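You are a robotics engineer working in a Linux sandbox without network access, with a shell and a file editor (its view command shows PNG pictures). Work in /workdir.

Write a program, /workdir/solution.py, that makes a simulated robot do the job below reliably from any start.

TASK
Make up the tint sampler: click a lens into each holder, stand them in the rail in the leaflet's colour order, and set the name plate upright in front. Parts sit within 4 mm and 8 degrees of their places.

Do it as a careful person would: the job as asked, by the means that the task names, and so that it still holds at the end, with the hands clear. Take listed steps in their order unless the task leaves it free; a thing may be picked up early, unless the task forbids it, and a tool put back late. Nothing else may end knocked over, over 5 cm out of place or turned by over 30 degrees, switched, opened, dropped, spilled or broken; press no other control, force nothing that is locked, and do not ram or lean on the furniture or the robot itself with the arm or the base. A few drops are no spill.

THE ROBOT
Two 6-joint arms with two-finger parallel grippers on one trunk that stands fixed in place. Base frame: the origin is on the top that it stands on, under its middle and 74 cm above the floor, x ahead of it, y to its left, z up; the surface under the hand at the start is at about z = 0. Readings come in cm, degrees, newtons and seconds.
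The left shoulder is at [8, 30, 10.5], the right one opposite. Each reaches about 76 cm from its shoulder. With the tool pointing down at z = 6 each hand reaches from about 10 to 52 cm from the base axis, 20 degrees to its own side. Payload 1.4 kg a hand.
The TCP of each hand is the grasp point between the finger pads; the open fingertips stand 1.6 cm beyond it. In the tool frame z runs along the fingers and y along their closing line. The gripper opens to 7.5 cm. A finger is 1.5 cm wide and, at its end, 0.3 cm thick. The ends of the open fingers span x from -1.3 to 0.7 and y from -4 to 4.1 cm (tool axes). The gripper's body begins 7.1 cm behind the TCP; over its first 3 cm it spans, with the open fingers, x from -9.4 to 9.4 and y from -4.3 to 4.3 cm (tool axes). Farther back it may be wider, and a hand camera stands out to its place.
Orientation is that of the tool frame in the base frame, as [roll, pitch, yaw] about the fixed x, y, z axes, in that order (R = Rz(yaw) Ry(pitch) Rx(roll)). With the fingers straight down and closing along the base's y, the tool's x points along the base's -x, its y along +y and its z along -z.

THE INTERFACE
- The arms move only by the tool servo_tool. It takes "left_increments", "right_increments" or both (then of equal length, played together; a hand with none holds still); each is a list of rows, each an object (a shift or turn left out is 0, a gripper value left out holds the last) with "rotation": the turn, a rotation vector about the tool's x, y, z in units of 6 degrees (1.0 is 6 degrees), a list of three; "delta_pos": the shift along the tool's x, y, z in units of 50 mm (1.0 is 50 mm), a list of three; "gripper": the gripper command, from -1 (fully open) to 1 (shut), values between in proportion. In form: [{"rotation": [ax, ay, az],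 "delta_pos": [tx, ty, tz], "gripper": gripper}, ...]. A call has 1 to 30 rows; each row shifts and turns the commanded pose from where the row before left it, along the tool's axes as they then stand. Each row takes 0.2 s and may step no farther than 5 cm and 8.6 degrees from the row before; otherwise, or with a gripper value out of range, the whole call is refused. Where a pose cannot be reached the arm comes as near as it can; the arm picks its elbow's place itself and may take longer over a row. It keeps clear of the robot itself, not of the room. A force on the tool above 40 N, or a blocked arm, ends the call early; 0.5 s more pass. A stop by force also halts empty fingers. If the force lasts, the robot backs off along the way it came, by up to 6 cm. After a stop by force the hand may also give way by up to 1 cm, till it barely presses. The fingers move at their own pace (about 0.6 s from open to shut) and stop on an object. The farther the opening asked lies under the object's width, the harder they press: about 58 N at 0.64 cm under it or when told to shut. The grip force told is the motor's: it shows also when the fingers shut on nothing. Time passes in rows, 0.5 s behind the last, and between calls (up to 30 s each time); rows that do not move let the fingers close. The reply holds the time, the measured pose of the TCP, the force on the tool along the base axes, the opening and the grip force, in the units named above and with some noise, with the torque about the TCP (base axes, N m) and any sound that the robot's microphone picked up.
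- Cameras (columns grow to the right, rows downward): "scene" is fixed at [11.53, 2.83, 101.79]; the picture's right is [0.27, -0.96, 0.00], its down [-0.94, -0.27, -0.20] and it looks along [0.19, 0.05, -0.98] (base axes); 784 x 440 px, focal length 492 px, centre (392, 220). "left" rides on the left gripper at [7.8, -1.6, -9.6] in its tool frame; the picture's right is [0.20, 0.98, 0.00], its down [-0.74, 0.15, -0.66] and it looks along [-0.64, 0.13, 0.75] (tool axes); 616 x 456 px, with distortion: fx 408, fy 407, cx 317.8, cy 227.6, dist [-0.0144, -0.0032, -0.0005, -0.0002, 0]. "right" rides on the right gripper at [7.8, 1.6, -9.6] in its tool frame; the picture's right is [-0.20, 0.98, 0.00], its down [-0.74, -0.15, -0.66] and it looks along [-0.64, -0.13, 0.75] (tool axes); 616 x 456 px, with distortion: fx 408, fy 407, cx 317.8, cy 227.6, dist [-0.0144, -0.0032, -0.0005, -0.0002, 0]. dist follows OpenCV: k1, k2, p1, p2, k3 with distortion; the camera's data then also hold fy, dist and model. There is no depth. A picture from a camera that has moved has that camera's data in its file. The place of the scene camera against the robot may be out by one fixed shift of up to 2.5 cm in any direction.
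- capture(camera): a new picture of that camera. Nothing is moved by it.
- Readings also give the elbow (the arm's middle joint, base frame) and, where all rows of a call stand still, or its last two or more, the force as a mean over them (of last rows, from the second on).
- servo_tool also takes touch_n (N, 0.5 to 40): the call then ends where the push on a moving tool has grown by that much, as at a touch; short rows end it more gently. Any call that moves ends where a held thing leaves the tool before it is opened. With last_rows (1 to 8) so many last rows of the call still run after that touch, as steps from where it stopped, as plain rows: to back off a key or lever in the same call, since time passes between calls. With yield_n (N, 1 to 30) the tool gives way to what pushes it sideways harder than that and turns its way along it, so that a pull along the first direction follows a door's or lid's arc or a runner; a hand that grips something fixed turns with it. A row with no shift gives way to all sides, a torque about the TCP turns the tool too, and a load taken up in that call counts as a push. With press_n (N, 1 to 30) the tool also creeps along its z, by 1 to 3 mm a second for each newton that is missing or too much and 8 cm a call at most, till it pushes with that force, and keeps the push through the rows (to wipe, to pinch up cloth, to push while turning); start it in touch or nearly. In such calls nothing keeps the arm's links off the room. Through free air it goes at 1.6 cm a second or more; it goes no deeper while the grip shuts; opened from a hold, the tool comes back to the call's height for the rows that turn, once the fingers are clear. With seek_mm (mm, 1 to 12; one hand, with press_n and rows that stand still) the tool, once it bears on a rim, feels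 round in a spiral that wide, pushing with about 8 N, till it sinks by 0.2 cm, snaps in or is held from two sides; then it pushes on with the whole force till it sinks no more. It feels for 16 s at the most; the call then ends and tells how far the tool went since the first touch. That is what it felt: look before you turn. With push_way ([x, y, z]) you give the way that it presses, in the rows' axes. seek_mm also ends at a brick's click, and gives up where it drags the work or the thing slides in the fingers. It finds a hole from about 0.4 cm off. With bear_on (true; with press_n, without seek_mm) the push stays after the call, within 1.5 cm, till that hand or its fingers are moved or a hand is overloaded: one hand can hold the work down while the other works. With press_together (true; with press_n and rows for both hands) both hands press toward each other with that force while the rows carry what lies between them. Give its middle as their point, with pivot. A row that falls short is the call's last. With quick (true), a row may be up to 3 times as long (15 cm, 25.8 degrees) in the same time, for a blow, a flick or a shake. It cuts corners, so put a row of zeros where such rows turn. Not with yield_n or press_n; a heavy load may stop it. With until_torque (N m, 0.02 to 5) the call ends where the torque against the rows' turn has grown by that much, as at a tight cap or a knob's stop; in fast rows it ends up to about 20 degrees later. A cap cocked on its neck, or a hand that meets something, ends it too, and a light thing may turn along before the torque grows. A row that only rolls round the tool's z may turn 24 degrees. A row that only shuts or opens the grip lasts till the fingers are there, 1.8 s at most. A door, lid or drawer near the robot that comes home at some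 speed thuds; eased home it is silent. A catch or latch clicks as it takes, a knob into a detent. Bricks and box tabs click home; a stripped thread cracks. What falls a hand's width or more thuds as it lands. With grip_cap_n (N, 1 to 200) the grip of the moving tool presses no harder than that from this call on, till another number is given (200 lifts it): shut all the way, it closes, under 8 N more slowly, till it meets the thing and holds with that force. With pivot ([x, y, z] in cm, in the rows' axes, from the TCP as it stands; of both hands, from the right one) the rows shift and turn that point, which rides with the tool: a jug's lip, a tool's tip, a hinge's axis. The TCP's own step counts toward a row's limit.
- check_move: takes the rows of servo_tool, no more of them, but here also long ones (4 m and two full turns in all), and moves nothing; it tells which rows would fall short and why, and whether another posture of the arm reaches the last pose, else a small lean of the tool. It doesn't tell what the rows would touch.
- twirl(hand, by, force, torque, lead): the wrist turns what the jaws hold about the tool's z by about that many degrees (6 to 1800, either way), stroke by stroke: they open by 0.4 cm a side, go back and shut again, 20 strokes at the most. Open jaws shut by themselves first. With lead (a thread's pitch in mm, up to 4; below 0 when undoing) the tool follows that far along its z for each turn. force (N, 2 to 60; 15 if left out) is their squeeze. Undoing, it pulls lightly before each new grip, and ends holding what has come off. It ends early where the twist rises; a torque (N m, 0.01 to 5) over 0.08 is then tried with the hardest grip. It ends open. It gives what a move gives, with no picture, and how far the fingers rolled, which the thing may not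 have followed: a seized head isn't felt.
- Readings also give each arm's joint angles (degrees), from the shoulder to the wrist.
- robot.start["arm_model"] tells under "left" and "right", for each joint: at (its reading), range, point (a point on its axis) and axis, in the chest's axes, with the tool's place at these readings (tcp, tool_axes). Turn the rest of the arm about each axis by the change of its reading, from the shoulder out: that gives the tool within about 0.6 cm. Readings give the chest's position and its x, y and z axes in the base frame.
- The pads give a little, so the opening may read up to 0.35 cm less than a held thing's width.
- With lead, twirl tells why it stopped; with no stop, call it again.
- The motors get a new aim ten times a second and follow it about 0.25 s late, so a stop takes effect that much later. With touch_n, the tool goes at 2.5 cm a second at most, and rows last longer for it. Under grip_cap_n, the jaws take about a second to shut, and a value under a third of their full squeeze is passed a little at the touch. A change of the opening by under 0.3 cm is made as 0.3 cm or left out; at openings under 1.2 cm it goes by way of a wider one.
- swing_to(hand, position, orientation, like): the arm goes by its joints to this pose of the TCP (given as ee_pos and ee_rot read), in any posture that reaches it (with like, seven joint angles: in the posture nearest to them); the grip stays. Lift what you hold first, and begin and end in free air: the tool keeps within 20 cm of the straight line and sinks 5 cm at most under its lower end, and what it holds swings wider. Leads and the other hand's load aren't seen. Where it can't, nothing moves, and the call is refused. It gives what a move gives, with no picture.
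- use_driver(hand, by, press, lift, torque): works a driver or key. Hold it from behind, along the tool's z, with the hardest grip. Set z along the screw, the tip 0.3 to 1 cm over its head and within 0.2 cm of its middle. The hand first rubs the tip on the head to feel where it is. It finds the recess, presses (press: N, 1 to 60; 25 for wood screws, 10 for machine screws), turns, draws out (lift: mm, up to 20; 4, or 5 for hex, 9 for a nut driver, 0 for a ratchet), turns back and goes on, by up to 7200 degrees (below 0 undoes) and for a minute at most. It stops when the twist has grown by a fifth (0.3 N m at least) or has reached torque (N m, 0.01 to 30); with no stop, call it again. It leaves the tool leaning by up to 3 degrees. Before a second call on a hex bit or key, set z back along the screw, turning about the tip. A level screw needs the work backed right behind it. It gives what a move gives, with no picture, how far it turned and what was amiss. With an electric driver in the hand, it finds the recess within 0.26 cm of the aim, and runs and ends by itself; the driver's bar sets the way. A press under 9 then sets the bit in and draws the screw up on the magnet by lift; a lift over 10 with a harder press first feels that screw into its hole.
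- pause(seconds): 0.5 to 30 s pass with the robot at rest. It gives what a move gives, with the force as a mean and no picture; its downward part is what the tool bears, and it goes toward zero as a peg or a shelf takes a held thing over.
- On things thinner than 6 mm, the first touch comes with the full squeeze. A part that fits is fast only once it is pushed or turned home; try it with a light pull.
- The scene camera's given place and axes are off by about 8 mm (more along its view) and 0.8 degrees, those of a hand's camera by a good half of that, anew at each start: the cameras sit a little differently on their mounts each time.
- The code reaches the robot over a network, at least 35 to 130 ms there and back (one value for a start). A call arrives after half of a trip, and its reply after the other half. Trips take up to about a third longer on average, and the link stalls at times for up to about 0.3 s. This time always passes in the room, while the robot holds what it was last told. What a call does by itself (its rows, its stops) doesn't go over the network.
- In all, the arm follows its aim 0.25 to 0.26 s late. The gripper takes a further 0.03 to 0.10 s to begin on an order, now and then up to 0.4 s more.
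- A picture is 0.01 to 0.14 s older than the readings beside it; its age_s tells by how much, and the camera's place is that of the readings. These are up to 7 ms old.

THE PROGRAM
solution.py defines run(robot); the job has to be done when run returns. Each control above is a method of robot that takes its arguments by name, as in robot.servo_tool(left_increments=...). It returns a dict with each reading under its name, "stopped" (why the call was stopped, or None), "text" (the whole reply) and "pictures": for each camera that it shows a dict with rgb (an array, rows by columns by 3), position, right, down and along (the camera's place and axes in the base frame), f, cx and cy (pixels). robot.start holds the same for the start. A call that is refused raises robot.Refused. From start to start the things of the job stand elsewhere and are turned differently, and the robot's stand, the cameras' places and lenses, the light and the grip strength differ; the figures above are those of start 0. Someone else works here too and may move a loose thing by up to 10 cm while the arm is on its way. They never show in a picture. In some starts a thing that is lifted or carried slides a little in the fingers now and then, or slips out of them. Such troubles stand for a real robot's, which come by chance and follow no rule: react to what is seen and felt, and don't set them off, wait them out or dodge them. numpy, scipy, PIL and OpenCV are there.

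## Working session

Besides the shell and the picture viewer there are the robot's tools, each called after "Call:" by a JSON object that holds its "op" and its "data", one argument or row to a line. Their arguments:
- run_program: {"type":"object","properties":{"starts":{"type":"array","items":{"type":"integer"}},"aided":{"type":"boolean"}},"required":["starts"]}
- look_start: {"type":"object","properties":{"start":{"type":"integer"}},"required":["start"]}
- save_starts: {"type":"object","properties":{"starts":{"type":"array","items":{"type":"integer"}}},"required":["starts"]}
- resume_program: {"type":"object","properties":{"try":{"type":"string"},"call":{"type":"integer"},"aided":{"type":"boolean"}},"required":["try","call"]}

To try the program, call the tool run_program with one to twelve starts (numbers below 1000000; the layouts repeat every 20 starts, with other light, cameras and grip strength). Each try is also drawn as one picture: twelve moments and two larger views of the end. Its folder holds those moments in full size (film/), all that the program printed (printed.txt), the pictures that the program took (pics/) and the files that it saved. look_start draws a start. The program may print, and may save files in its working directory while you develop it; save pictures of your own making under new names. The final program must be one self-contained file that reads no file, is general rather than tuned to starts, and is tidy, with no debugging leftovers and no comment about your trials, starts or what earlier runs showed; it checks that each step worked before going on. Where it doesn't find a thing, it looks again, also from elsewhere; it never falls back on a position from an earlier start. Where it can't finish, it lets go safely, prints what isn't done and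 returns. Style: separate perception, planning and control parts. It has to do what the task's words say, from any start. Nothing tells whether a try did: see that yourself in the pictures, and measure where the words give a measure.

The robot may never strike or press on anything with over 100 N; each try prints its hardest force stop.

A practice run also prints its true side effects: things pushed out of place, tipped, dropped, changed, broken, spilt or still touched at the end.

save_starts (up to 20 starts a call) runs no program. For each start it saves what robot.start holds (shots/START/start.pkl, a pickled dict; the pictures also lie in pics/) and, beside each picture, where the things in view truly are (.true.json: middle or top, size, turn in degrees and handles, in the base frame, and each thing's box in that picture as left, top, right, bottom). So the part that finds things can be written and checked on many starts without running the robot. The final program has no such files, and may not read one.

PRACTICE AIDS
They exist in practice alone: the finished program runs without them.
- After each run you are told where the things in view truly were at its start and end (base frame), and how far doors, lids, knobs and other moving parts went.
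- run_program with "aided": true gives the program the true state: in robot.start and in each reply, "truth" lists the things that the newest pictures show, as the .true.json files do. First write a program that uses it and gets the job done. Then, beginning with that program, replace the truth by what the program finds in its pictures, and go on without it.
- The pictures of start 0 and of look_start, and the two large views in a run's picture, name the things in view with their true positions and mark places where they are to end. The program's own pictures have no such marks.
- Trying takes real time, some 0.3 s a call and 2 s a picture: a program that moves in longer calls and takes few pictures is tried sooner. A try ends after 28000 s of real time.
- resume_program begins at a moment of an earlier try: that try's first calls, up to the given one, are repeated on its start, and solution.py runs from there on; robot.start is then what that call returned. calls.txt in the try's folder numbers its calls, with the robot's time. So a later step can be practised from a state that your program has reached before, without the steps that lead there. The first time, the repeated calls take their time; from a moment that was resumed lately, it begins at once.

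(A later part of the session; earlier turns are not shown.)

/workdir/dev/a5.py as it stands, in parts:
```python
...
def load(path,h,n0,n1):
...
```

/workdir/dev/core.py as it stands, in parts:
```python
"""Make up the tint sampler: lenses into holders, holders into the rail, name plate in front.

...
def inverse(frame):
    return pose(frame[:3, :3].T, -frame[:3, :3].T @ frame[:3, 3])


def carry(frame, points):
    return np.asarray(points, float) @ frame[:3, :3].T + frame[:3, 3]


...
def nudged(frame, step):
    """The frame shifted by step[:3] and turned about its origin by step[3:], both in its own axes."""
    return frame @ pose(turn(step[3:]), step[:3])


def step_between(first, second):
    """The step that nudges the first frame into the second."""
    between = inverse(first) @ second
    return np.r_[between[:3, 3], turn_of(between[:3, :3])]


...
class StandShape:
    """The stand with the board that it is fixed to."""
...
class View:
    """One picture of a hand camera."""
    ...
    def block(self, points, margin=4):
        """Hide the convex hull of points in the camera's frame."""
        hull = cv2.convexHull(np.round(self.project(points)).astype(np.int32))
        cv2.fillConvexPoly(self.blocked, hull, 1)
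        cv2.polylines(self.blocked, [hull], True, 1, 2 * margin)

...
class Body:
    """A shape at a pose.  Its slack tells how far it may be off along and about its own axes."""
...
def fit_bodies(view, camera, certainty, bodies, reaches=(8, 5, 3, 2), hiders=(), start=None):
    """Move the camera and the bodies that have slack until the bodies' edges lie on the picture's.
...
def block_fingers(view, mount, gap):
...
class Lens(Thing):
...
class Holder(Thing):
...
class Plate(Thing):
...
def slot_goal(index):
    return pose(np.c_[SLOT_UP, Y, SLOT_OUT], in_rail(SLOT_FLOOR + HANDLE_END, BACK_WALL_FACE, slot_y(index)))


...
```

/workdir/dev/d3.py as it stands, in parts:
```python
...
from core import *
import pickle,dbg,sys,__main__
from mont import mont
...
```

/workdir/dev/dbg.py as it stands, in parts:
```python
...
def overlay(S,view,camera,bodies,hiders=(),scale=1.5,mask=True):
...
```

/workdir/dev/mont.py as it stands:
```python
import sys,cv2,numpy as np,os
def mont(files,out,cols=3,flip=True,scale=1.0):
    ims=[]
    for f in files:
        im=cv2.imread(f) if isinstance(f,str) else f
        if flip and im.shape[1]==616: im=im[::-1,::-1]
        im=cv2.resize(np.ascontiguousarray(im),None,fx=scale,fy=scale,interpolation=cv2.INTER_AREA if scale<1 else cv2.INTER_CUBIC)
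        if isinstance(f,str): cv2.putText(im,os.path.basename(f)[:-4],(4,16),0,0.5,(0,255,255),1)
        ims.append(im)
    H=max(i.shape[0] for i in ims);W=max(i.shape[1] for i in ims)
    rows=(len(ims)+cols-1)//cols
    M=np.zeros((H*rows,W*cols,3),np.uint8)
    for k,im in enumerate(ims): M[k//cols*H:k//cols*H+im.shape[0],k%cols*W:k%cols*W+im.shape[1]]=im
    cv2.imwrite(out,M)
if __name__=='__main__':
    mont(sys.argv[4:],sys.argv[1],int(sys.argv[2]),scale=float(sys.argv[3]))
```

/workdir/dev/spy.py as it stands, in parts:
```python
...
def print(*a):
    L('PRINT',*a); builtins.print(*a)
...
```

```bash
cd /workdir/runs; head -120 015_start120/log.txt | cut -c1-190 | grep -v "ADMIT"
```

```text
[6] mount right True
[12] first right True
[14]   look right [ 0.13 -0.14  0.16  0.52  0.29  0.15]
[16]   look right [ 0.02  0.02  0.09  0.02  0.34 -0.1 ]
[18]   look right [ 0.07  0.03  0.03 -0.   -0.07  0.02]
[20]   look right [ 0.01 -0.   -0.01 -0.02  0.   -0.04]
[22]   look right [-0.02 -0.02  0.05  0.16  0.04  0.22]
[22] PARK right
[29] mount left True
[35] first left True
[37]   look left [ 0.76 -0.17  0.12 -0.25  0.1  -0.07]
[39]   look left [-0.16  0.01 -0.02 -0.04 -0.08 -0.23]
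[41]   look left [-0.15 -0.15  0.1  -0.07  0.21  0.09]
[43]   look left [-0.03  0.08 -0.08 -0.04  0.02 -0.06]
[45]   look left [-0.05  0.08  0.04  0.14  0.04 -0.02]
[45] READ_LEAFLET
[47] slots ['lens3@[ -5.   -34.51   2.3 ]/3', 'lens5@[ -4.99 -27.01   2.3 ]/-6', 'lens1@[  2.49 -26.99   2.3 ]/-6', 'lens6@[-5.01 34.46  2.3 ]/-6', 'lens2@[-5.01 26.96  2.3 ]/0', 'lens0@[ 2.
[47] PICK_UP lens2@[-5.01 26.96  2.3 ]/0 move(left 0.3 pitch 0)
[49]   look left [-0.02  0.12 -0.01 -0.02 -0.2  -0.05]
[49]   confirmed lens2@[-5.01 26.99  2.3 ]/0 1.0 56  
[51]  settled 0.9
[52]   look left [ 0.   -0.01  0.01  0.01  0.01  0.03]
[52]   confirmed lens2@[-5.   27.01  2.3 ]/0 1.0 56  
[55] LAY_IN left holderNone@[-12.13  16.76   0.9 ]/-4 [-12.13  16.76   2.21]/-10
[57]   look left [ 0.06  0.04 -0.   -0.03  0.06 -0.03] load [-0.01  0.03  0.05  0.58  0.08  0.  ] 0.84 4.0
[57]   confirmed holderNone@[-12.11  16.78   0.9 ]/-4 0.91 67  
[61]  settled 0.6
[62]   look left [ 0.01 -0.01 -0.02  0.04 -0.02 -0.03] load [ 0.    0.    0.    0.05 -0.    0.  ] 0.76 4.0
[62]   confirmed holderNone@[-12.11  16.77   0.9 ]/-4 0.75 52  
[64]  let go lens2@[-12.11  16.79   2.35]/-9 
[65] CLICK left holder2@[-12.11  16.77   0.9 ]/-4 [ 0.55 -0.06  2.46]/174
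[67]   look left [-0.03  0.    0.02 -0.02 -0.09  0.03]
[67]   confirmed holder2@[-12.12  16.8    0.9 ]/-4 0.89 63  [0.23 1.02 0.68]
[68]  settled 0.3
[69]   look left [ 0.02  0.    0.01 -0.03  0.07  0.03]
[69]   confirmed holder2@[-12.11  16.8    0.9 ]/-4 0.8 65  [0.22 1.   0.66]
[70]  press 13 force [ 1.04 -0.51 14.83] off [ 0.05 -0.04 -0.02] 
[71] REPLY None snap
[71]  press 19 force [ 0.59 -0.31 20.78] off [ 0.02 -0.04 -0.13] snap
[73]   look left [-0.02  0.01 -0.01 -0.02 -0.06  0.02]
[73]   confirmed holder2@[-12.13  16.8    0.9 ]/-4 0.92 61  [0.24 1.03 0.68]
[73] PICK_UP lens6@[-4.99 34.54  2.3 ]/-6 move(left 0.3 pitch 0)
[75]   look left [-0.04 -0.03 -0.05  0.09 -0.12  0.04]
[75]   confirmed lens6@[-5.03 34.46  2.3 ]/-6 1.0 56  
[77]  settled 0.3
[78]   look left [ 0.02  0.03  0.01 -0.07  0.06  0.01]
[78]   confirmed lens6@[-5.01 34.47  2.3 ]/-6 1.0 56  
[81] LAY_IN left holderNone@[-12.12  25.2    0.9 ]/3 [-12.12  25.2    2.21]/9
[83]   look left [ 0.    0.01  0.01 -0.02  0.03 -0.01] load [0.01 0.02 0.   0.02 0.03 0.  ] 0.82 4.05
[83]   confirmed holderNone@[-12.1   25.19   0.9 ]/3 0.9 70  
[85]  settled 0.9
[86]   look left [-0.02 -0.01 -0.01  0.01 -0.04  0.  ] load [0.01 0.01 0.   0.03 0.01 0.  ] 0.67 4.05
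[86]   confirmed holderNone@[-12.1  25.2   0.9]/3 0.9 49  
[88]  let go lens6@[-12.12  25.18   2.29]/9 
[89] CLICK left holder6@[-12.1  25.2   0.9]/3 [0.55 0.06 2.46]/-174
[91]   look left [-0.04 -0.   -0.01  0.02 -0.11 -0.03]
[91]   confirmed holder6@[-12.12  25.21   0.9 ]/3 0.91 67  [1.43 1.38 1.33]
[92]  settled 0.3
[93]   look left [ 0.01  0.01 -0.   -0.05  0.01  0.02]
[93]   confirmed holder6@[-12.11  25.21   0.9 ]/3 0.91 67  [1.43 1.38 1.33]
[94]  press 13 force [ 1.72  0.05 16.2 ] off [ 0.01  0.04 -0.02] 
[95] REPLY None snap
[95]  press 19 force [ 1.56 -0.42 22.1 ] off [ 0.03  0.04 -0.12] snap
[97]   look left [ 0.01 -0.02  0.    0.05  0.02  0.01]
[97]   confirmed holder6@[-12.1   25.23   0.9 ]/3 0.89 63  [1.43 1.37 1.32]
[97] PICK_UP lens3@[ -5.   -34.51   2.3 ]/3 move(right 0.3 pitch 0)
[97] PARK left
[100]   look right [-0.08 -0.02 -0.06  0.05 -0.16  0.06]
[100]   confirmed lens3@[ -5.   -34.49   2.3 ]/3 1.0 56  
[103]  settled 0.5
[104]   look right [-0.02  0.06  0.01 -0.08 -0.01 -0.02]
[104]   confirmed lens3@[ -4.99 -34.47   2.3 ]/3 1.0 56  
[107] LAY_IN right holderNone@[-12.1  -25.27   0.9 ]/-2 [-12.1  -25.27   2.21]/24
[109]   look right [-0.    0.01 -0.04 -0.1  -0.02 -0.13] load [ 0.01 -0.01 -0.    0.02  0.02  0.  ] 0.92 4.03
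[109]   confirmed holderNone@[-12.09 -25.21   0.9 ]/-2 0.91 74  
[115]  settled 0.6
[116]   look right [ 0.01 -0.02  0.03  0.04  0.12  0.02] load [ 0.08 -0.01 -0.12 -0.04 -0.96 -0.  ] 0.8 4.03
[116]   confirmed holderNone@[-12.1  -25.21   0.9 ]/-2 0.92 51  
[128]  settled 1.3
[129]   look right [-0.   -0.    0.01  0.01  0.03 -0.03] load [-0.   -0.    0.    0.01 -0.01 -0.  ] 0.72 4.03
[129]   confirmed holderNone@[-12.1 -25.2   0.9]/-2 0.92 52  
[131]  let go lens3@[-12.06 -25.19   2.13]/24 
[132] CLICK right holder3@[-12.1 -25.2   0.9]/-2 [0.5  0.25 2.46]/-154
[134]   look right [-0.04  0.01 -0.03 -0.03 -0.1  -0.03]
[134]   confirmed holder3@[-12.11 -25.22   0.9 ]/-2 0.83 69  [0.88 1.29 0.49]
[135]  settled 0.7
[136]   look right [ 0.    0.01 -0.02 -0.   -0.   -0.07]
[136]   confirmed holder3@[-12.11 -25.21   0.9 ]/-2 0.94 71  [0.91 1.31 0.5 ]
[137]  press 13 force [-0.23 -0.02 13.44] off [ 0.02 -0.01 -0.13] 
[138] REPLY None snap
[138]  press 19 force [-0.79 -0.42 20.07] off [ 0.05  0.01 -0.27] snap
[140]   look right [ 0.03  0.01  0.03 -0.01  0.08 -0.03]
[140]   confirmed holder3@[-12.1 -25.2   0.9]/-2 0.87 69  [0.88 1.29 0.49]
[140] PICK_UP lens5@[ -4.98 -26.99   2.3 ]/-6 move(right 0.3 pitch 0)
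[142]   look right [-0.01 -0.03 -0.01  0.07 -0.03 -0.03]
[142]   confirmed lens5@[ -5.01 -26.99   2.3 ]/-6 1.0 56  
[148]  settled 0.3
[149]   look right [-0.01  0.02 -0.   -0.02 -0.02 -0.03]
[149]   confirmed lens5@[ -5.01 -27.     2.3 ]/-6 1.0 56  
[152] LAY_IN right holderNone@[-12.1  -16.78   0.9 ]/4 [-12.1  -16.78   2.21]/38
[154]   look right [-0.04 -0.   -0.02 -0.02 -0.12 -0.04] load [ 0.03 -0.01  0.    0.03  0.03  0.  ] 0.95 4.03
[154]   confirmed holderNone@[-12.11 -16.78   0.9 ]/4 0.92 80  
[157]  settled 0.8
[158]   look right [ 0.02  0.01  0.01 -0.06  0.07  0.01] load [ 0.    0.   -0.    0.02  0.03  0.  ] 0.82 4.03
[158]   confirmed holderNone@[-12.1  -16.79   0.9 ]/4 0.94 54  
```

View /workdir/runs/015_start120/film.png

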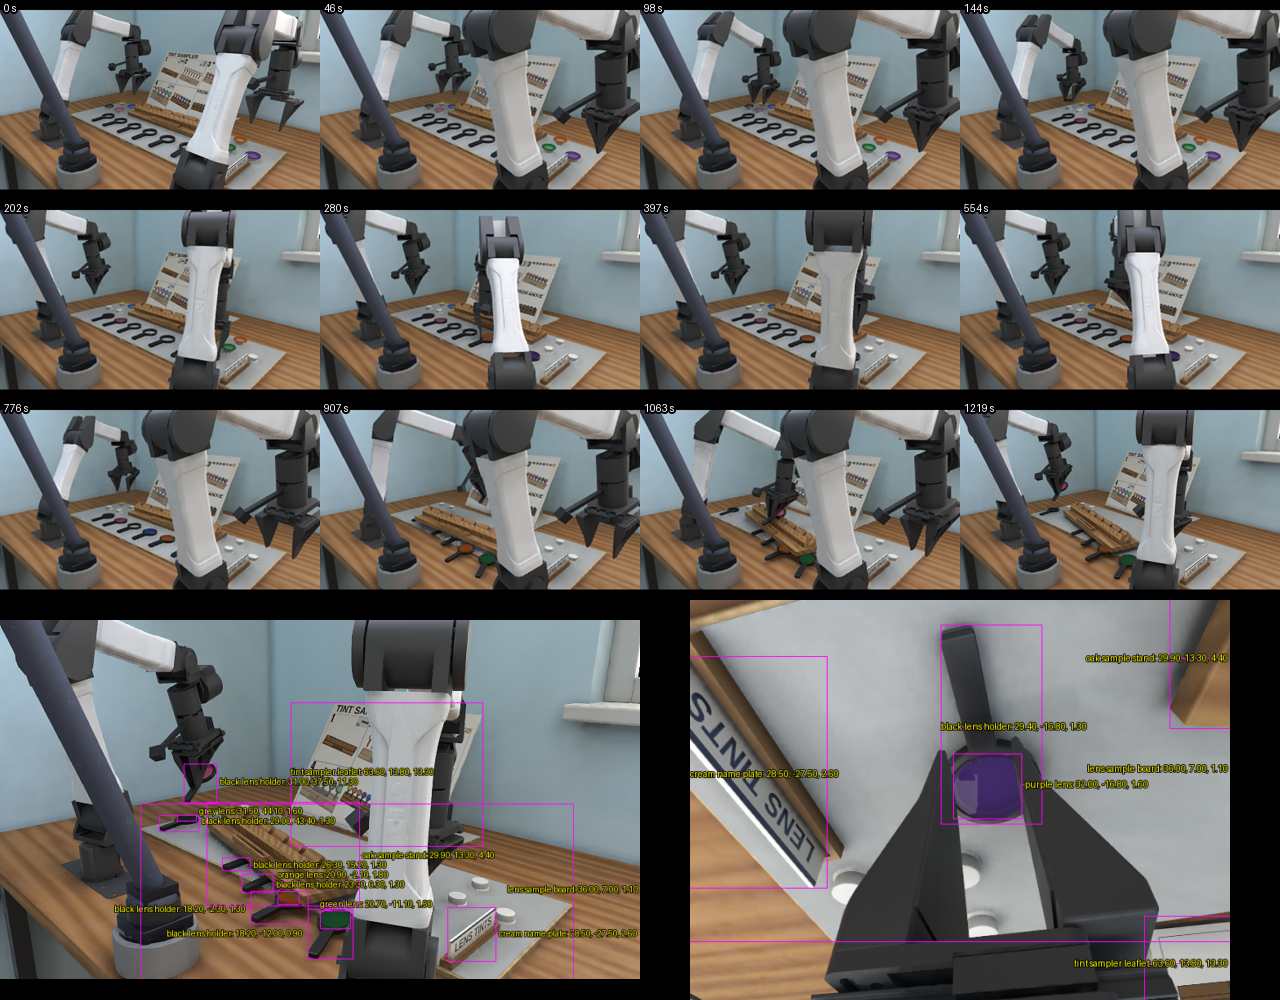

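```bash
cd /workdir/runs; grep -n "PRINT\|REPLY" 015_start120/log.txt | head -24 | cut -c1-150; n=$(grep -n INSERT 015_start120/log.txt | head -1 | cut -d: -f1); sed -n "$((n-8)),$((n+32))p" 015_start120/log.txt | cut -c1-190;  n=$(grep -n INSERT 015_start121/log.txt | head -1 | cut -d: -f1); sed -n "$((n-1)),$((n+22))p" 015_start121/log.txt | cut -c1-190
```

```text
53:[71] REPLY None snap
77:[95] REPLY None snap
105:[138] REPLY None snap
129:[167] REPLY None snap
152:[192] PRINT Trying again: the lens is not in its holder.
172:[221] PRINT Trying again: the lens is not where it was.
192:[250] PRINT Trying again: the lens is not where it was.
212:[279] PRINT Trying again: the lens is not where it was.
232:[308] PRINT Trying again: the lens is not where it was.
246:[325] PRINT Trying again: the lens is not where it was.
266:[354] PRINT Trying again: the lens is not where it was.
286:[383] PRINT Trying again: the lens is not where it was.
306:[412] PRINT Trying again: the lens is not where it was.
329:[439] REPLY None snap
353:[466] REPLY None snap
370:[488] PRINT Trying again: the left camera does not show what was expected.
376:[494] PRINT Trying again: the left camera does not show what was expected.
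382:[498] PRINT Trying again: the left camera does not show what was expected.
388:[502] PRINT Trying again: the left camera does not show what was expected.
394:[506] PRINT Trying again: the left camera does not show what was expected.
400:[510] PRINT Trying again: the left camera does not show what was expected.
406:[514] PRINT Trying again: the left camera does not show what was expected.
412:[518] PRINT Trying again: the left camera does not show what was expected.
417:[522] PRINT Trying again: the left camera does not show what was expected.
[468]   look left [ 0.    0.01  0.02 -0.03  0.04 -0.01] LOST lens1@[-12.27  -9.01   2.3 ]/5
[468]   confirmed holder0@[-12.09   8.42   0.9 ]/3 0.86 64  [0.2  0.35 1.84]
[468] PICK_UP holder2@[-12.12  16.79   0.9 ]/-4 move(left 0.4 pitch 0)
[470]   look left [ 0.01  0.   -0.    0.    0.03  0.01] LOST lens1@[-12.27  -9.01   2.3 ]/5
[470]   confirmed holder2@[-12.14  16.78   0.9 ]/-4 0.68 87  [0.24 0.92 0.62]
[472]  settled 0.7
[473]   look left [-0.03  0.01  0.01 -0.03 -0.04 -0.02] LOST lens1@[-12.27  -9.01   2.3 ]/5
[473]   confirmed holder2@[-12.12  16.75   0.9 ]/-4 0.74 80  [0.17 0.88 0.58]
[476] INSERT left [5.14 5.8  9.09]/0
[478]   look left [-0.07 -0.12  0.11  0.21 -0.31 -0.06] load [ 0.02  0.01  0.   -0.03  0.02 -0.22] 0.86 1.3 LOST lens1@[-12.27  -9.01   2.3 ]/5
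[482]  settled 0.8
[483]   look left [ 0.02  0.05  0.01 -0.14  0.17  0.37] load [ 0.    0.   -0.    0.   -0.04 -0.01] 0.9 1.3 LOST lens1@[-12.27  -9.01   2.3 ]/5
[486]  press 7 force [3.21 1.29 5.27] off [-0.32 -0.06 -0.33] snap
[487]   look left FAILED load [ 0.06  0.01 -0.06  0.12 -0.11 -0.97] 0.51 1.3 LOST lens1@[-12.27  -9.01   2.3 ]/5
[488]   look left FAILED load [ 0.   -0.    0.    0.02 -0.01 -0.03] 0.51 1.3 LOST lens1@[-12.27  -9.01   2.3 ]/5
[488] PRINT Trying again: the left camera does not show what was expected.
[488] RECOVER
[491] PICK_UP holder2@[-12.12  16.75   0.9 ]/-4 move(left 0.0 pitch -)
[491] INSERT left [5.14 5.8  9.09]/0
[493]   look left FAILED load [ 0.22  0.01  0.13 -0.   -8.59 -0.13] 0.86 1.3 LOST lens1@[-12.27  -9.01   2.3 ]/5
[494]   look left FAILED load [ 0.    0.   -0.   -0.   -0.    0.02] 0.84 1.3 LOST lens1@[-12.27  -9.01   2.3 ]/5
[494] PRINT Trying again: the left camera does not show what was expected.
[494] RECOVER
[495] PICK_UP holder2@[-12.12  16.75   0.9 ]/-4 move(left 0.0 pitch -)
[495] INSERT left [5.14 5.8  9.09]/0
[497]   look left FAILED load [-0.    0.   -0.   -0.    0.   -0.02] 0.9 1.3 LOST lens1@[-12.27  -9.01   2.3 ]/5
[498]   look left FAILED load [-0.    0.   -0.   -0.01  0.    0.01] 0.9 1.3 LOST lens1@[-12.27  -9.01   2.3 ]/5
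[498] PRINT Trying again: the left camera does not show what was expected.
[498] RECOVER
[499] PICK_UP holder2@[-12.12  16.75   0.9 ]/-4 move(left 0.0 pitch -)
[499] INSERT left [5.14 5.8  9.09]/0
[501]   look left FAILED load [ 0.    0.   -0.    0.    0.   -0.01] 0.9 1.3 LOST lens1@[-12.27  -9.01   2.3 ]/5
[502]   look left FAILED load [-0.    0.   -0.    0.01 -0.   -0.01] 0.9 1.3 LOST lens1@[-12.27  -9.01   2.3 ]/5
[502] PRINT Trying again: the left camera does not show what was expected.
[502] RECOVER
[503] PICK_UP holder2@[-12.12  16.75   0.9 ]/-4 move(left 0.0 pitch -)
[503] INSERT left [5.14 5.8  9.09]/0
[505]   look left FAILED load [-0.  0. -0.  0.  0. -0.] 0.9 1.3 LOST lens1@[-12.27  -9.01   2.3 ]/5
[506]   look left FAILED load [ 0.    0.   -0.    0.01  0.   -0.  ] 0.9 1.3 LOST lens1@[-12.27  -9.01   2.3 ]/5
[506] PRINT Trying again: the left camera does not show what was expected.
[506] RECOVER
[1148]   confirmed holder5@[-12.09 -16.78   0.9 ]/4 0.65 80  [1.33 0.32 0.91]
[1151] INSERT right [  5.14 -11.6    9.09]/0
[1153]   look right [ 0.16  0.11 -0.13 -0.2   0.12 -0.1 ] load [ 0.02 -0.01  0.   -0.03 -0.04  0.17] 0.96 1.29 LOST lens1@[-12.28 -25.34   2.3 ]/3 LOST lens0@[-12.4   16.44   2.3 ]/3 LOST le
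[1156]  settled 0.9
[1157]   look right [-0.06 -0.07  0.01  0.12 -0.02  0.03] load [ 0.   -0.01  0.   -0.03 -0.07 -0.01] 0.94 1.29 LOST lens1@[-12.28 -25.34   2.3 ]/3 LOST lens0@[-12.4   16.44   2.3 ]/3 LOST le
[1159]  settled 0.8
[1160]   look right [-0.03 -0.02  0.01  0.03 -0.01 -0.03] load [ 0.13 -0.01 -0.14  0.1  -1.92  0.48] 0.88 1.29 LOST lens1@[-12.28 -25.34   2.3 ]/3 LOST lens0@[-12.4   16.44   2.3 ]/3 LOST le
[1170]  settled 0.9
[1171]   look right [ 0.   -0.03  0.01  0.08  0.04 -0.06] load [-0.   -0.   -0.   -0.01 -0.01  0.02] 0.88 1.29 LOST lens1@[-12.28 -25.34   2.3 ]/3 LOST lens0@[-12.4   16.44   2.3 ]/3 LOST le
[1174]  press 7 force [ 3.82 -1.12  4.44] off [-0.06 -0.02 -0.4 ] snap
[1175]   look right FAILED load [0. 0. 0. 0. 0. 0.] 0.48 1.29 LOST lens1@[-12.28 -25.34   2.3 ]/3 LOST lens0@[-12.4   16.44   2.3 ]/3 LOST lens4@[-12.27  16.93   2.37]/-35
[1176]   look right FAILED load [0. 0. 0. 0. 0. 0.] 0.47 1.29 LOST lens1@[-12.28 -25.34   2.3 ]/3 LOST lens0@[-12.4   16.44   2.3 ]/3 LOST lens4@[-12.27  16.93   2.37]/-35
[1176] PRINT Trying again: the right camera does not show what was expected.
[1176] RECOVER
[1179] PICK_UP holder5@[-12.09 -16.78   0.9 ]/4 move(right 0.0 pitch -)
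[1179] INSERT right [  5.14 -11.6    9.09]/0
[1181]   look right FAILED load [ 0.11 -0.02  0.17  0.06 -5.2  -0.38] 0.94 1.31 LOST lens1@[-12.28 -25.34   2.3 ]/3 LOST lens0@[-12.4   16.44   2.3 ]/3 LOST lens4@[-12.27  16.93   2.37]/-35
[1182]   look right FAILED load [-0.   -0.   -0.   -0.    0.01 -0.01] 0.92 1.31 LOST lens1@[-12.28 -25.34   2.3 ]/3 LOST lens0@[-12.4   16.44   2.3 ]/3 LOST lens4@[-12.27  16.93   2.37]/-35
[1182] PRINT Trying again: the right camera does not show what was expected.
[1182] RECOVER
[1183] PICK_UP holder5@[-12.09 -16.78   0.9 ]/4 move(right 0.0 pitch -)
[1183] INSERT right [  5.14 -11.6    9.09]/0
[1185]   look right FAILED load [ 0.   -0.   -0.    0.01  0.01  0.01] 0.92 1.31 LOST lens1@[-12.28 -25.34   2.3 ]/3 LOST lens0@[-12.4   16.44   2.3 ]/3 LOST lens4@[-12.27  16.93   2.37]/-35
[1186]   look right FAILED load [-0.   -0.   -0.   -0.    0.01 -0.02] 0.92 1.31 LOST lens1@[-12.28 -25.34   2.3 ]/3 LOST lens0@[-12.4   16.44   2.3 ]/3 LOST lens4@[-12.27  16.93   2.37]/-35
```

```bash
cd /workdir/dev; cat > tr.py <<'E'
import pickle,sys,numpy as np
start,log=pickle.load(open(sys.argv[1]+'/log.pkl','rb')); key=sys.argv[2]; last=None
for i,(n,k,o) in enumerate(log[:int(sys.argv[3]) if len(sys.argv)>3 else None]):
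    for t in o.get('truth',[]) if n=='capture' else []:
        if key in t['name']:
            s={a:b for a,b in t.items() if a not in('name','box','size','handles')}
            if s!=last: print(i+1,s); last=s
E
python3 tr.py ../runs/015_start120 'sample stand' 560;  python3 tr.py ../runs/015_start121 'sample stand' 1200; sed -n 138,165p ../runs/015_start120/log.txt | cut -c1-150; grep "not in its" ../runs/015_start121/log.txt | head; ls ../runs/015_start120/pics | grep -E "^4(7|8|9).*png"
```

```text
3 {'centre': [43.5, 7.0, 3.5], 'yaw': -90.0, 'tilt': 0, 'foot_top_z': [0.9, 6.2]}
521 {'centre': [28.5, 8.0, 4.4], 'yaw': -87.0, 'tilt': 0, 'foot_top_z': [1.7, 7.1]}
522 {'centre': [28.5, 8.0, 4.4], 'yaw': -88.0, 'tilt': 0, 'foot_top_z': [1.7, 7.1]}
526 {'centre': [28.6, 8.1, 4.4], 'yaw': -88.0, 'tilt': 0, 'foot_top_z': [1.7, 7.1]}
529 {'centre': [28.6, 8.1, 4.4], 'yaw': -89.0, 'tilt': 1, 'foot_top_z': [1.7, 7.1]}
533 {'centre': [28.7, 8.2, 4.4], 'yaw': -89.0, 'tilt': 0, 'foot_top_z': [1.7, 7.1]}
537 {'centre': [28.7, 8.2, 4.4], 'yaw': -89.0, 'tilt': 1, 'foot_top_z': [1.7, 7.1]}
538 {'centre': [28.8, 8.3, 4.4], 'yaw': -90.0, 'tilt': 1, 'foot_top_z': [1.7, 7.1]}
545 {'centre': [28.9, 8.3, 4.4], 'yaw': -90.0, 'tilt': 1, 'foot_top_z': [1.7, 7.1]}
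549 {'centre': [29.0, 8.4, 4.4], 'yaw': -90.0, 'tilt': 1, 'foot_top_z': [1.7, 7.1]}
553 {'centre': [29.8, 19.2, 4.3], 'yaw': -92.0, 'tilt': 2, 'foot_top_z': [0.9, 7.7]}
3 {'centre': [43.5, -3.0, 3.5], 'yaw': -90.0, 'tilt': 0, 'foot_top_z': [0.9, 6.2]}
1181 {'centre': [33.9, -3.8, 3.5], 'yaw': -94.0, 'tilt': 0, 'foot_top_z': [0.9, 6.2]}
[174]   confirmed lens1@[  2.5  -27.03   2.3 ]/-6 1.0 56  
[177] LAY_IN right holderNone@[-12.11  -8.36   0.9 ]/-3 [-12.11  -8.36   2.21]/48
[179]   look right [-0.01  0.02 -0.07 -0.11 -0.1   0.06] load [-0.01 -0.01 -0.   -0.    0.04 -0.  ] 0.89 4.0
[179]   confirmed holderNone@[-12.11  -8.4    0.9 ]/-3 0.93 90  
[182]  settled 0.9
[183]   look right [ 0.03 -0.01  0.04  0.02  0.11 -0.02] load [-0.   -0.01 -0.    0.03  0.05 -0.  ] 0.89 4.0
[183]   confirmed holderNone@[-12.12  -8.38   0.9 ]/-3 0.95 66  
[186]  settled 0.8
[187]   look right [ 0.01 -0.01  0.    0.    0.01  0.01] load [ 0.   -0.   -0.    0.01  0.03  0.  ] 0.89 4.0
[187]   confirmed holderNone@[-12.12  -8.38   0.9 ]/-3 0.97 67  
[189]  let go lens1@[-12.09  -8.43   2.24]/48 
[190] CLICK right holder1@[-12.12  -8.38   0.9 ]/-3 [0.35 0.43 2.46]/-129
[192]   look right [ 0.   -0.   -0.03 -0.05 -0.03  0.03]
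[192]   confirmed holder1@[-12.12  -8.41   0.9 ]/-4 0.96 79  [0.18 0.91 2.22]
[192] PRINT Trying again: the lens is not in its holder.
[192] RECOVER
[193] FIND_AGAIN lens1@[-12.09  -8.43   2.24]/48
[195]   look right [ 0.04  0.01  0.03 -0.07  0.11 -0.02] LOST lens1@[-12.09  -8.43   2.24]/48
[197]   look right [ 0.05 -0.04  0.03  0.17  0.14 -0.09] LOST lens1@[-12.09  -8.43   2.24]/48
[199]   look right [ 0.05  0.06  0.05 -0.11  0.04  0.03] LOST lens1@[-12.09  -8.43   2.24]/48
[201]   look right [ 0.02 -0.    0.01 -0.03  0.05  0.09] LOST lens1@[-12.09  -8.43   2.24]/48
[203]   look right [ 0.08 -0.04  0.03  0.13  0.23 -0.03] LOST lens1@[-12.09  -8.43   2.24]/48
[205]   look right [-0.05 -0.02 -0.07 -0.02 -0.23  0.02] LOST lens1@[-12.09  -8.43   2.24]/48
[207]  recognise lensNone@[-12.39  24.18   2.3 ]/-1 0.9 [array([1.54, 1.5 , 1.47], dtype=float32)] False
[207]   look right [ 0.06  0.01 -0.06 -0.12  0.04  0.02] LOST lens1@[-12.09  -8.43   2.24]/48
[209]   look right [ 0.01  0.    0.    0.   -0.01 -0.09] LOST lens1@[-12.09  -8.43   2.24]/48
[211]   look right [ 0.05 -0.01 -0.05  0.04  0.07  0.02] LOST lens1@[-12.09  -8.43   2.24]/48
[213]   look right [ 0.    0.01  0.01 -0.04  0.03 -0.05] LOST lens1@[-12.09  -8.43   2.24]/48
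[240] PRINT Trying again: the lens is not in its holder.
[594] PRINT Trying again: the lens is not in its holder.
[1006] PRINT Trying again: the lens is not in its holder.
474_left.png
477_left.png
482_left.png
485_left.png
488_left.png
492_left.png
497_left.png
```

```bash
cd /workdir/dev; R=../runs/015_start120; ls $R/pics | grep png | tr '\n' ' ' | grep -oE "\b(4[6-9][0-9]|50[0-9])_left" | tr '\n' ' '; sed -n 480,496p $R/calls.txt | cut -c1-220; python3 mont.py m1.png 3 0.7 $R/pics/{474,477,482,485,488,492}_left.png
```

```text
463_left 469_left 474_left 477_left 482_left 485_left 488_left 492_left 497_left 502_left 505_left 480 837.0 s servo_tool
481 838.1 s servo_tool
482 839.1 s servo_tool
483 839.1 s capture
484 841.6 s servo_tool
485 844.1 s servo_tool
486 845.9 s servo_tool
487 845.9 s capture
488 846.5 s capture
489 847.9 s servo_tool
490 850.6 s servo_tool
491 853.0 s servo_tool
492 859.6 s servo_tool
493 859.7 s capture
494 860.1 s capture
495 861.5 s servo_tool
496 867.8 s servo_tool
```

View /workdir/dev/m1.png

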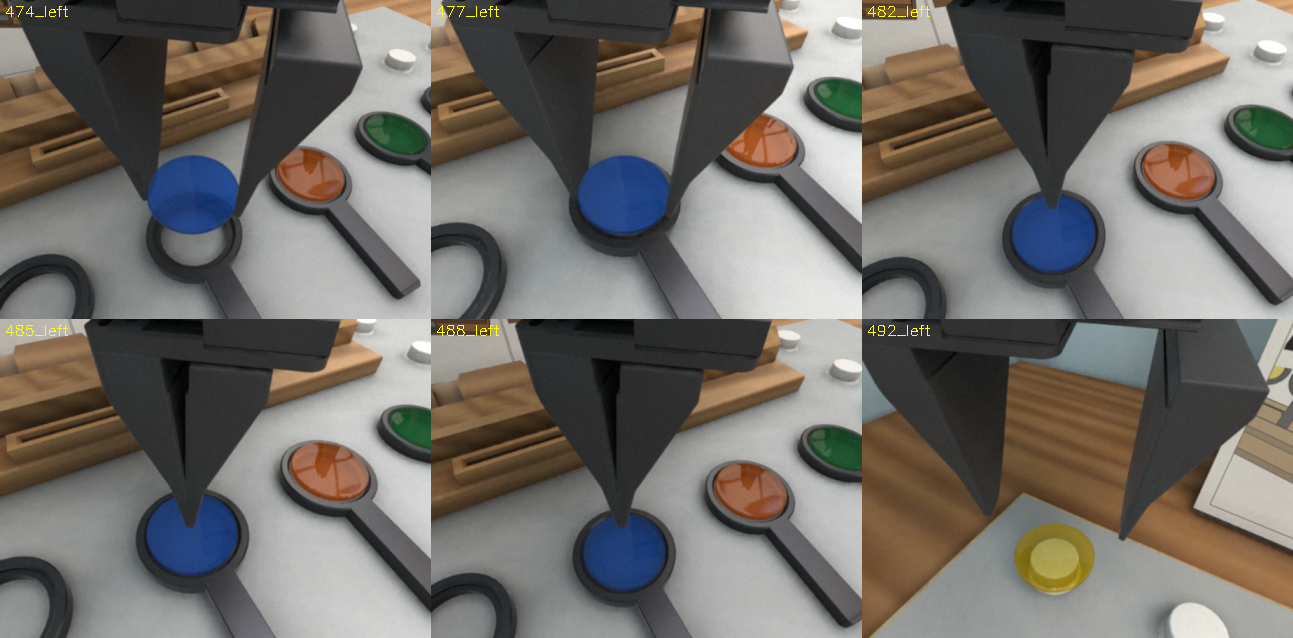

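```bash
cd /workdir/dev; cat > pc.py <<'E'
"""pc.py run call call ... : montage (m1.png) of the captures at these log numbers; option -o draws the model's edges"""
import pickle,sys,glob,os,cv2,numpy as np,mont
def files(d):
    start,log=pickle.load(open(d+'/log.pkl','rb'))
    fs=sorted((f for f in glob.glob(d+'/pics/*.png') if not os.path.basename(f).startswith('000')),key=lambda f:int(os.path.basename(f).split('_')[0]))
    idx=[i+1 for i,e in enumerate(log) if e[0]=='capture']
    assert len(idx)==len(fs),(len(idx),len(fs))
    return dict(zip(idx,fs)),log
def picture(F,log,c):
    side=log[c-1][1]['camera']; p=dict(log[c-1][2]['pictures'][side]); p['rgb']=cv2.imread(F[c])[:,:,::-1].copy(); return p
def scene(S,r):
    B=[S.Body(S.StandShape(),r.get('stand',np.eye(4)))]
    for name,f,lost,held,filled,sup,seen in r['things']:
        sh={'lens':S.Lens.bare,'holder':S.Holder.filled if filled else S.Holder.bare,'name plate':S.Plate.bare}[name]
        if held: B.append(S.Body(sh,r['tool']@r['load']))
        elif not lost: B.append(S.Body(sh,f))
    return B
if __name__=='__main__':
    a=sys.argv[1:]; ov='-o' in a; a=[x for x in a if x!='-o']; d=glob.glob('../runs/*'+a[0])[-1] if not os.path.isdir(a[0]) else a[0]
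    F,log=files(d); ims=[]; R={r['call']:r for r in pickle.load(open(d+'/looks.pkl','rb'))}
    for c in map(int,a[1:]):
        im=cv2.imread(F[c])[::-1,::-1].copy()
        if ov and c in R:
            import core as S,dbg
            r=R[c]; v=S.View(picture(F,log,c)); S.block_fingers(v,r['mount'],r['gap']); im=dbg.overlay(S,v,r['tool']@r['mount'],scene(S,r),scale=1)
        cv2.putText(im,str(c),(4,20),0,0.7,(0,255,255),2); ims.append(im)
    n=len(ims); mont.mont(ims,'m1.png',min(n,3) if n!=4 else 2,False,float(os.environ.get('SC',0.7 if n>2 else 1.0)))
E
python3 pc.py 015_start120 -o 478 483 487 493 497 505
```

```text
(no output)
```

View /workdir/dev/m1.png

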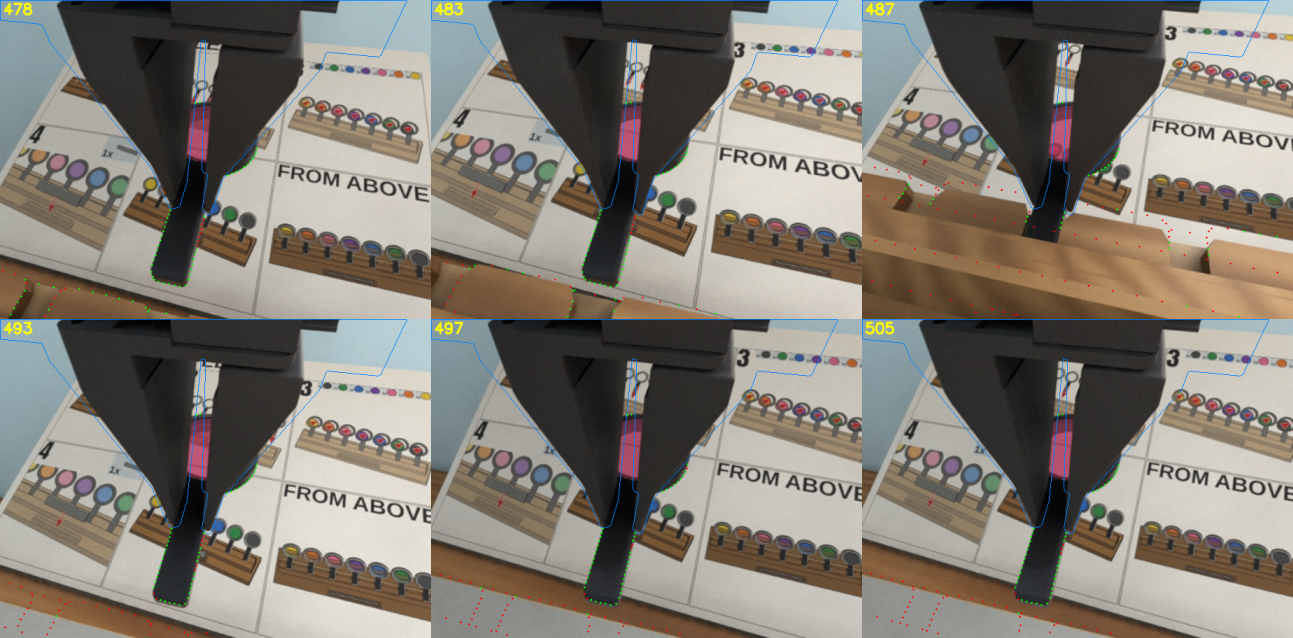

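```bash
cd /workdir/dev; cat > cl.py <<'E'
import pickle,sys,glob,numpy as np
np.set_printoptions(precision=2,suppress=True,linewidth=200)
d=glob.glob('../runs/*'+sys.argv[1])[-1]; start,log=pickle.load(open(d+'/log.pkl','rb'))
for i in range(int(sys.argv[2]),int(sys.argv[3])+1):
    n,k,o=log[i-1]
    if n=='capture': print(i,'capture',[(t['name'][-10:],t['centre'],t.get('yaw'),t.get('tilt')) for t in o.get('truth',[]) if len(sys.argv)>4 and sys.argv[4] in t['name']]); continue
    s='left' if 'left_increments' in k else 'right'
    print(i,len(k[s+'_increments']),np.array(o[s+'_ee_pos']),np.array(o[s+'_ee_rot']),'F',np.array(o.get(s+'_mean force',o[s+'_force'])),'M',np.array(o[s+'_moment']),o[s+'_finger_gap'],o['stopped'] or '',o.get('heard') or '')
E
python3 cl.py 015_start120 477 496 stand; python3 cl.py 015_start121 1170 1181 stand; grep -l . ../runs/0*/printed.txt | head -0; python3 - <<'E'
import json
for t in json.load(open('/workdir/shots/0/pics/000_scene.true.json')): 
    if 'stand' in str(t) or 'board' in str(t): print(t)
E
```

```text
477 24 [45.31 12.88 11.93] [173.1  44.4 172.9] F [-2.47  1.   -0.96] M [-0.02  0.03  0.02] 1.3  
478 capture [('mple stand', [43.5, 7.0, 3.5], -90.0, 0)]
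479 9 [47.01 13.26 10.12] [172.8  45.1 173.3] F [-0.17 -0.61  0.97] M [0.01 0.03 0.03] 1.3  
480 3 [47.04 13.01  9.69] [173.2  44.7 173.2] F [ 2.1 -0.6  0.7] M [-0.03  0.05 -0.06] 1.3  
481 3 [47.12 13.08  9.97] [173.   45.2 173.4] F [ 0.1  0.5 -0.8] M [-0.03 -0.02 -0.02] 1.3  
482 2 [47.12 13.03  9.99] [173.   45.2 173.1] F [-0.2  0.3 -0.6] M [-0.01  0.01 -0.02] 1.3  
483 capture [('mple stand', [43.5, 7.0, 3.5], -90.0, 0)]
484 7 [46.37 12.93  8.9 ] [173.3  45.2 173.6] F [ 2.55 -1.05  0.43] M [ 0.06  0.05 -0.03] 1.3  
485 10 [44.9  12.89  7.43] [173.6  45.6 173.8] F [ 2.33 -1.21  0.97] M [ 0.05  0.05 -0.05] 1.3  
486 6 [44.54 12.82  7.12] [173.4  44.3 173.2] F [3.21 1.29 5.27] M [-0.05 -0.06  0.01] 1.3  
487 capture [('mple stand', [43.5, 7.0, 3.5], -90.0, 0)]
488 capture [('mple stand', [43.5, 7.0, 3.5], -90.0, 0)]
489 2 [44.54 12.82  7.12] [173.3  44.3 173.2] F [3.31 0.9  5.89] M [ 0.   -0.08 -0.01] 1.3  
490 11 [45.63 13.06  7.71] [172.4  40.  172.3] F [-3.73  1.   -5.62] M [-0.02 -0.18  0.07] 1.3  
491 9 [43.18 13.06  8.15] [172.   37.8 173. ] F [ 4.06 -2.27 -4.5 ] M [-0.03 -0.2   0.19] 1.3  
492 29 [45.17 13.08 11.89] [174.4  44.2 175.1] F [-2.64  1.33 -1.54] M [0.03 0.04 0.06] 1.3  
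493 capture []
494 capture []
495 2 [45.2  13.08 11.92] [174.4  44.2 175.1] F [-2.44  1.49 -1.19] M [0.   0.05 0.05] 1.3  
496 28 [44.74 13.   12.33] [175.1  35.3 175.4] F [-2.14  1.25 -1.25] M [-0.01 -0.02  0.02] 1.3  
1170 2 [ 46.86 -14.56  10.32] [ 180.    44.  -179.3] F [-0.5 -0.9  0.7] M [-0.02  0.02  0.05] 1.29  
1171 capture [('mple stand', [43.5, -3.0, 3.5], -90.0, 0)]
1172 7 [ 46.12 -14.41   9.38] [-179.7   44.  -179.5] F [2.8  1.68 0.32] M [-0.02  0.06 -0.01] 1.29  
1173 11 [ 44.8  -14.38   7.73] [ 179.8   44.5 -179.8] F [3.03 0.75 0.64] M [-0.07  0.01  0.  ] 1.29  
1174 6 [ 44.47 -14.32   7.36] [-179.9   43.2 -179.2] F [ 3.82 -1.12  4.44] M [-0.02 -0.15  0.01] 1.29  
1175 capture [('mple stand', [43.5, -3.0, 3.5], -90.0, 0)]
1176 capture [('mple stand', [43.5, -3.0, 3.5], -90.0, 0)]
1177 2 [ 44.46 -14.32   7.35] [-179.9   43.2 -179.2] F [ 3.84 -1.01  4.94] M [-0.03 -0.17  0.  ] 1.29  
1178 11 [ 45.83 -14.61   8.1 ] [-178.9   39.8 -178. ] F [-3.47 -0.68 -5.44] M [ 0.05 -0.22 -0.02] 1.29  
1179 9 [ 43.47 -14.05   8.89] [-179.3   38.  -178.7] F [ 3.98  2.78 -4.17] M [ 0.04 -0.23 -0.17] 1.29  
1180 29 [ 44.87 -14.67  12.13] [ 179.8   42.3 -179.6] F [-2.9  -0.74 -0.97] M [ 0.03  0.   -0.05] 1.31  
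1181 capture [('mple stand', [33.9, -3.8, 3.5], -94.0, 0)]
```

```bash
cd /workdir/dev; export OMP_NUM_THREADS=1 OPENBLAS_NUM_THREADS=1; cat > i1.py <<'E'
from core import *
import pc,pickle,dbg,mont,sys,core
np.set_printoptions(precision=2,suppress=True,linewidth=200)
ims=[]
for d,calls,slot in (('../runs/015_start120',(483,487),2),('../runs/015_start121',(1171,1175),5)):
    F,log=pc.files(d); R={r['call']:r for r in pickle.load(open(d+'/looks.pkl','rb'))}
    for c in calls:
        r=R[c]; v=View(pc.picture(F,log,c)); block_fingers(v,r['mount'],r['gap'])
        for solid in Holder.filled.solids: v.block(carry(inverse(r['mount'])@r['load'],solid.corners))
        st=Body(StandShape(),np.eye(4)); best=[]
        for dx,dp in itertools.product(np.arange(-0.9,0.91,0.15),(-1.5,0,1.5)):
            T=nudged(r['before'],[dx,0,0,0,dp,0])@r['mount']
            cam,info=fit_bodies(v,T,np.diag(np.array([.2,.2,.2,1,1,1])**-2.),[st],(6,4,3,2)); best.append((st.support,st.seen,cam))
        s,n,cam=max(best,key=lambda b:b[0]); T=cam@inverse(r['mount'])
        print(c,round(s,2),n,'tool vs before',step_between(r['before'],T),'holder vs goal',step_between(slot_goal(slot),T@r['load']))
        ims.append(dbg.overlay(core,v,cam,[st,Body(Holder.filled,T@r['load'])],scale=1.25)[250:])
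mont.mont(ims,'m1.png',2,False,1)
E
python3 i1.py
```

```text
483 0.81 31 tool vs before [-0.05  0.08 -0.04 -0.35  0.36 -0.15] holder vs goal [ 3.4   0.09  0.35  0.22 -0.67  0.03]
487 0.87 82 tool vs before [-0.44  0.05 -0.08  0.52 -0.61 -0.43] holder vs goal [ 0.05  0.01  0.05 -0.42 -0.7  -0.77]
1171 0.73 52 tool vs before [ 0.01 -0.04 -0.    0.33 -0.55 -0.18] holder vs goal [ 3.42 -0.05  0.32 -0.32 -1.78  0.42]
1175 0.79 97 tool vs before [-0.43 -0.04  0.01 -0.04 -0.65  0.27] holder vs goal [ 0.13 -0.07 -0.22 -0.3  -1.12  0.05]
```

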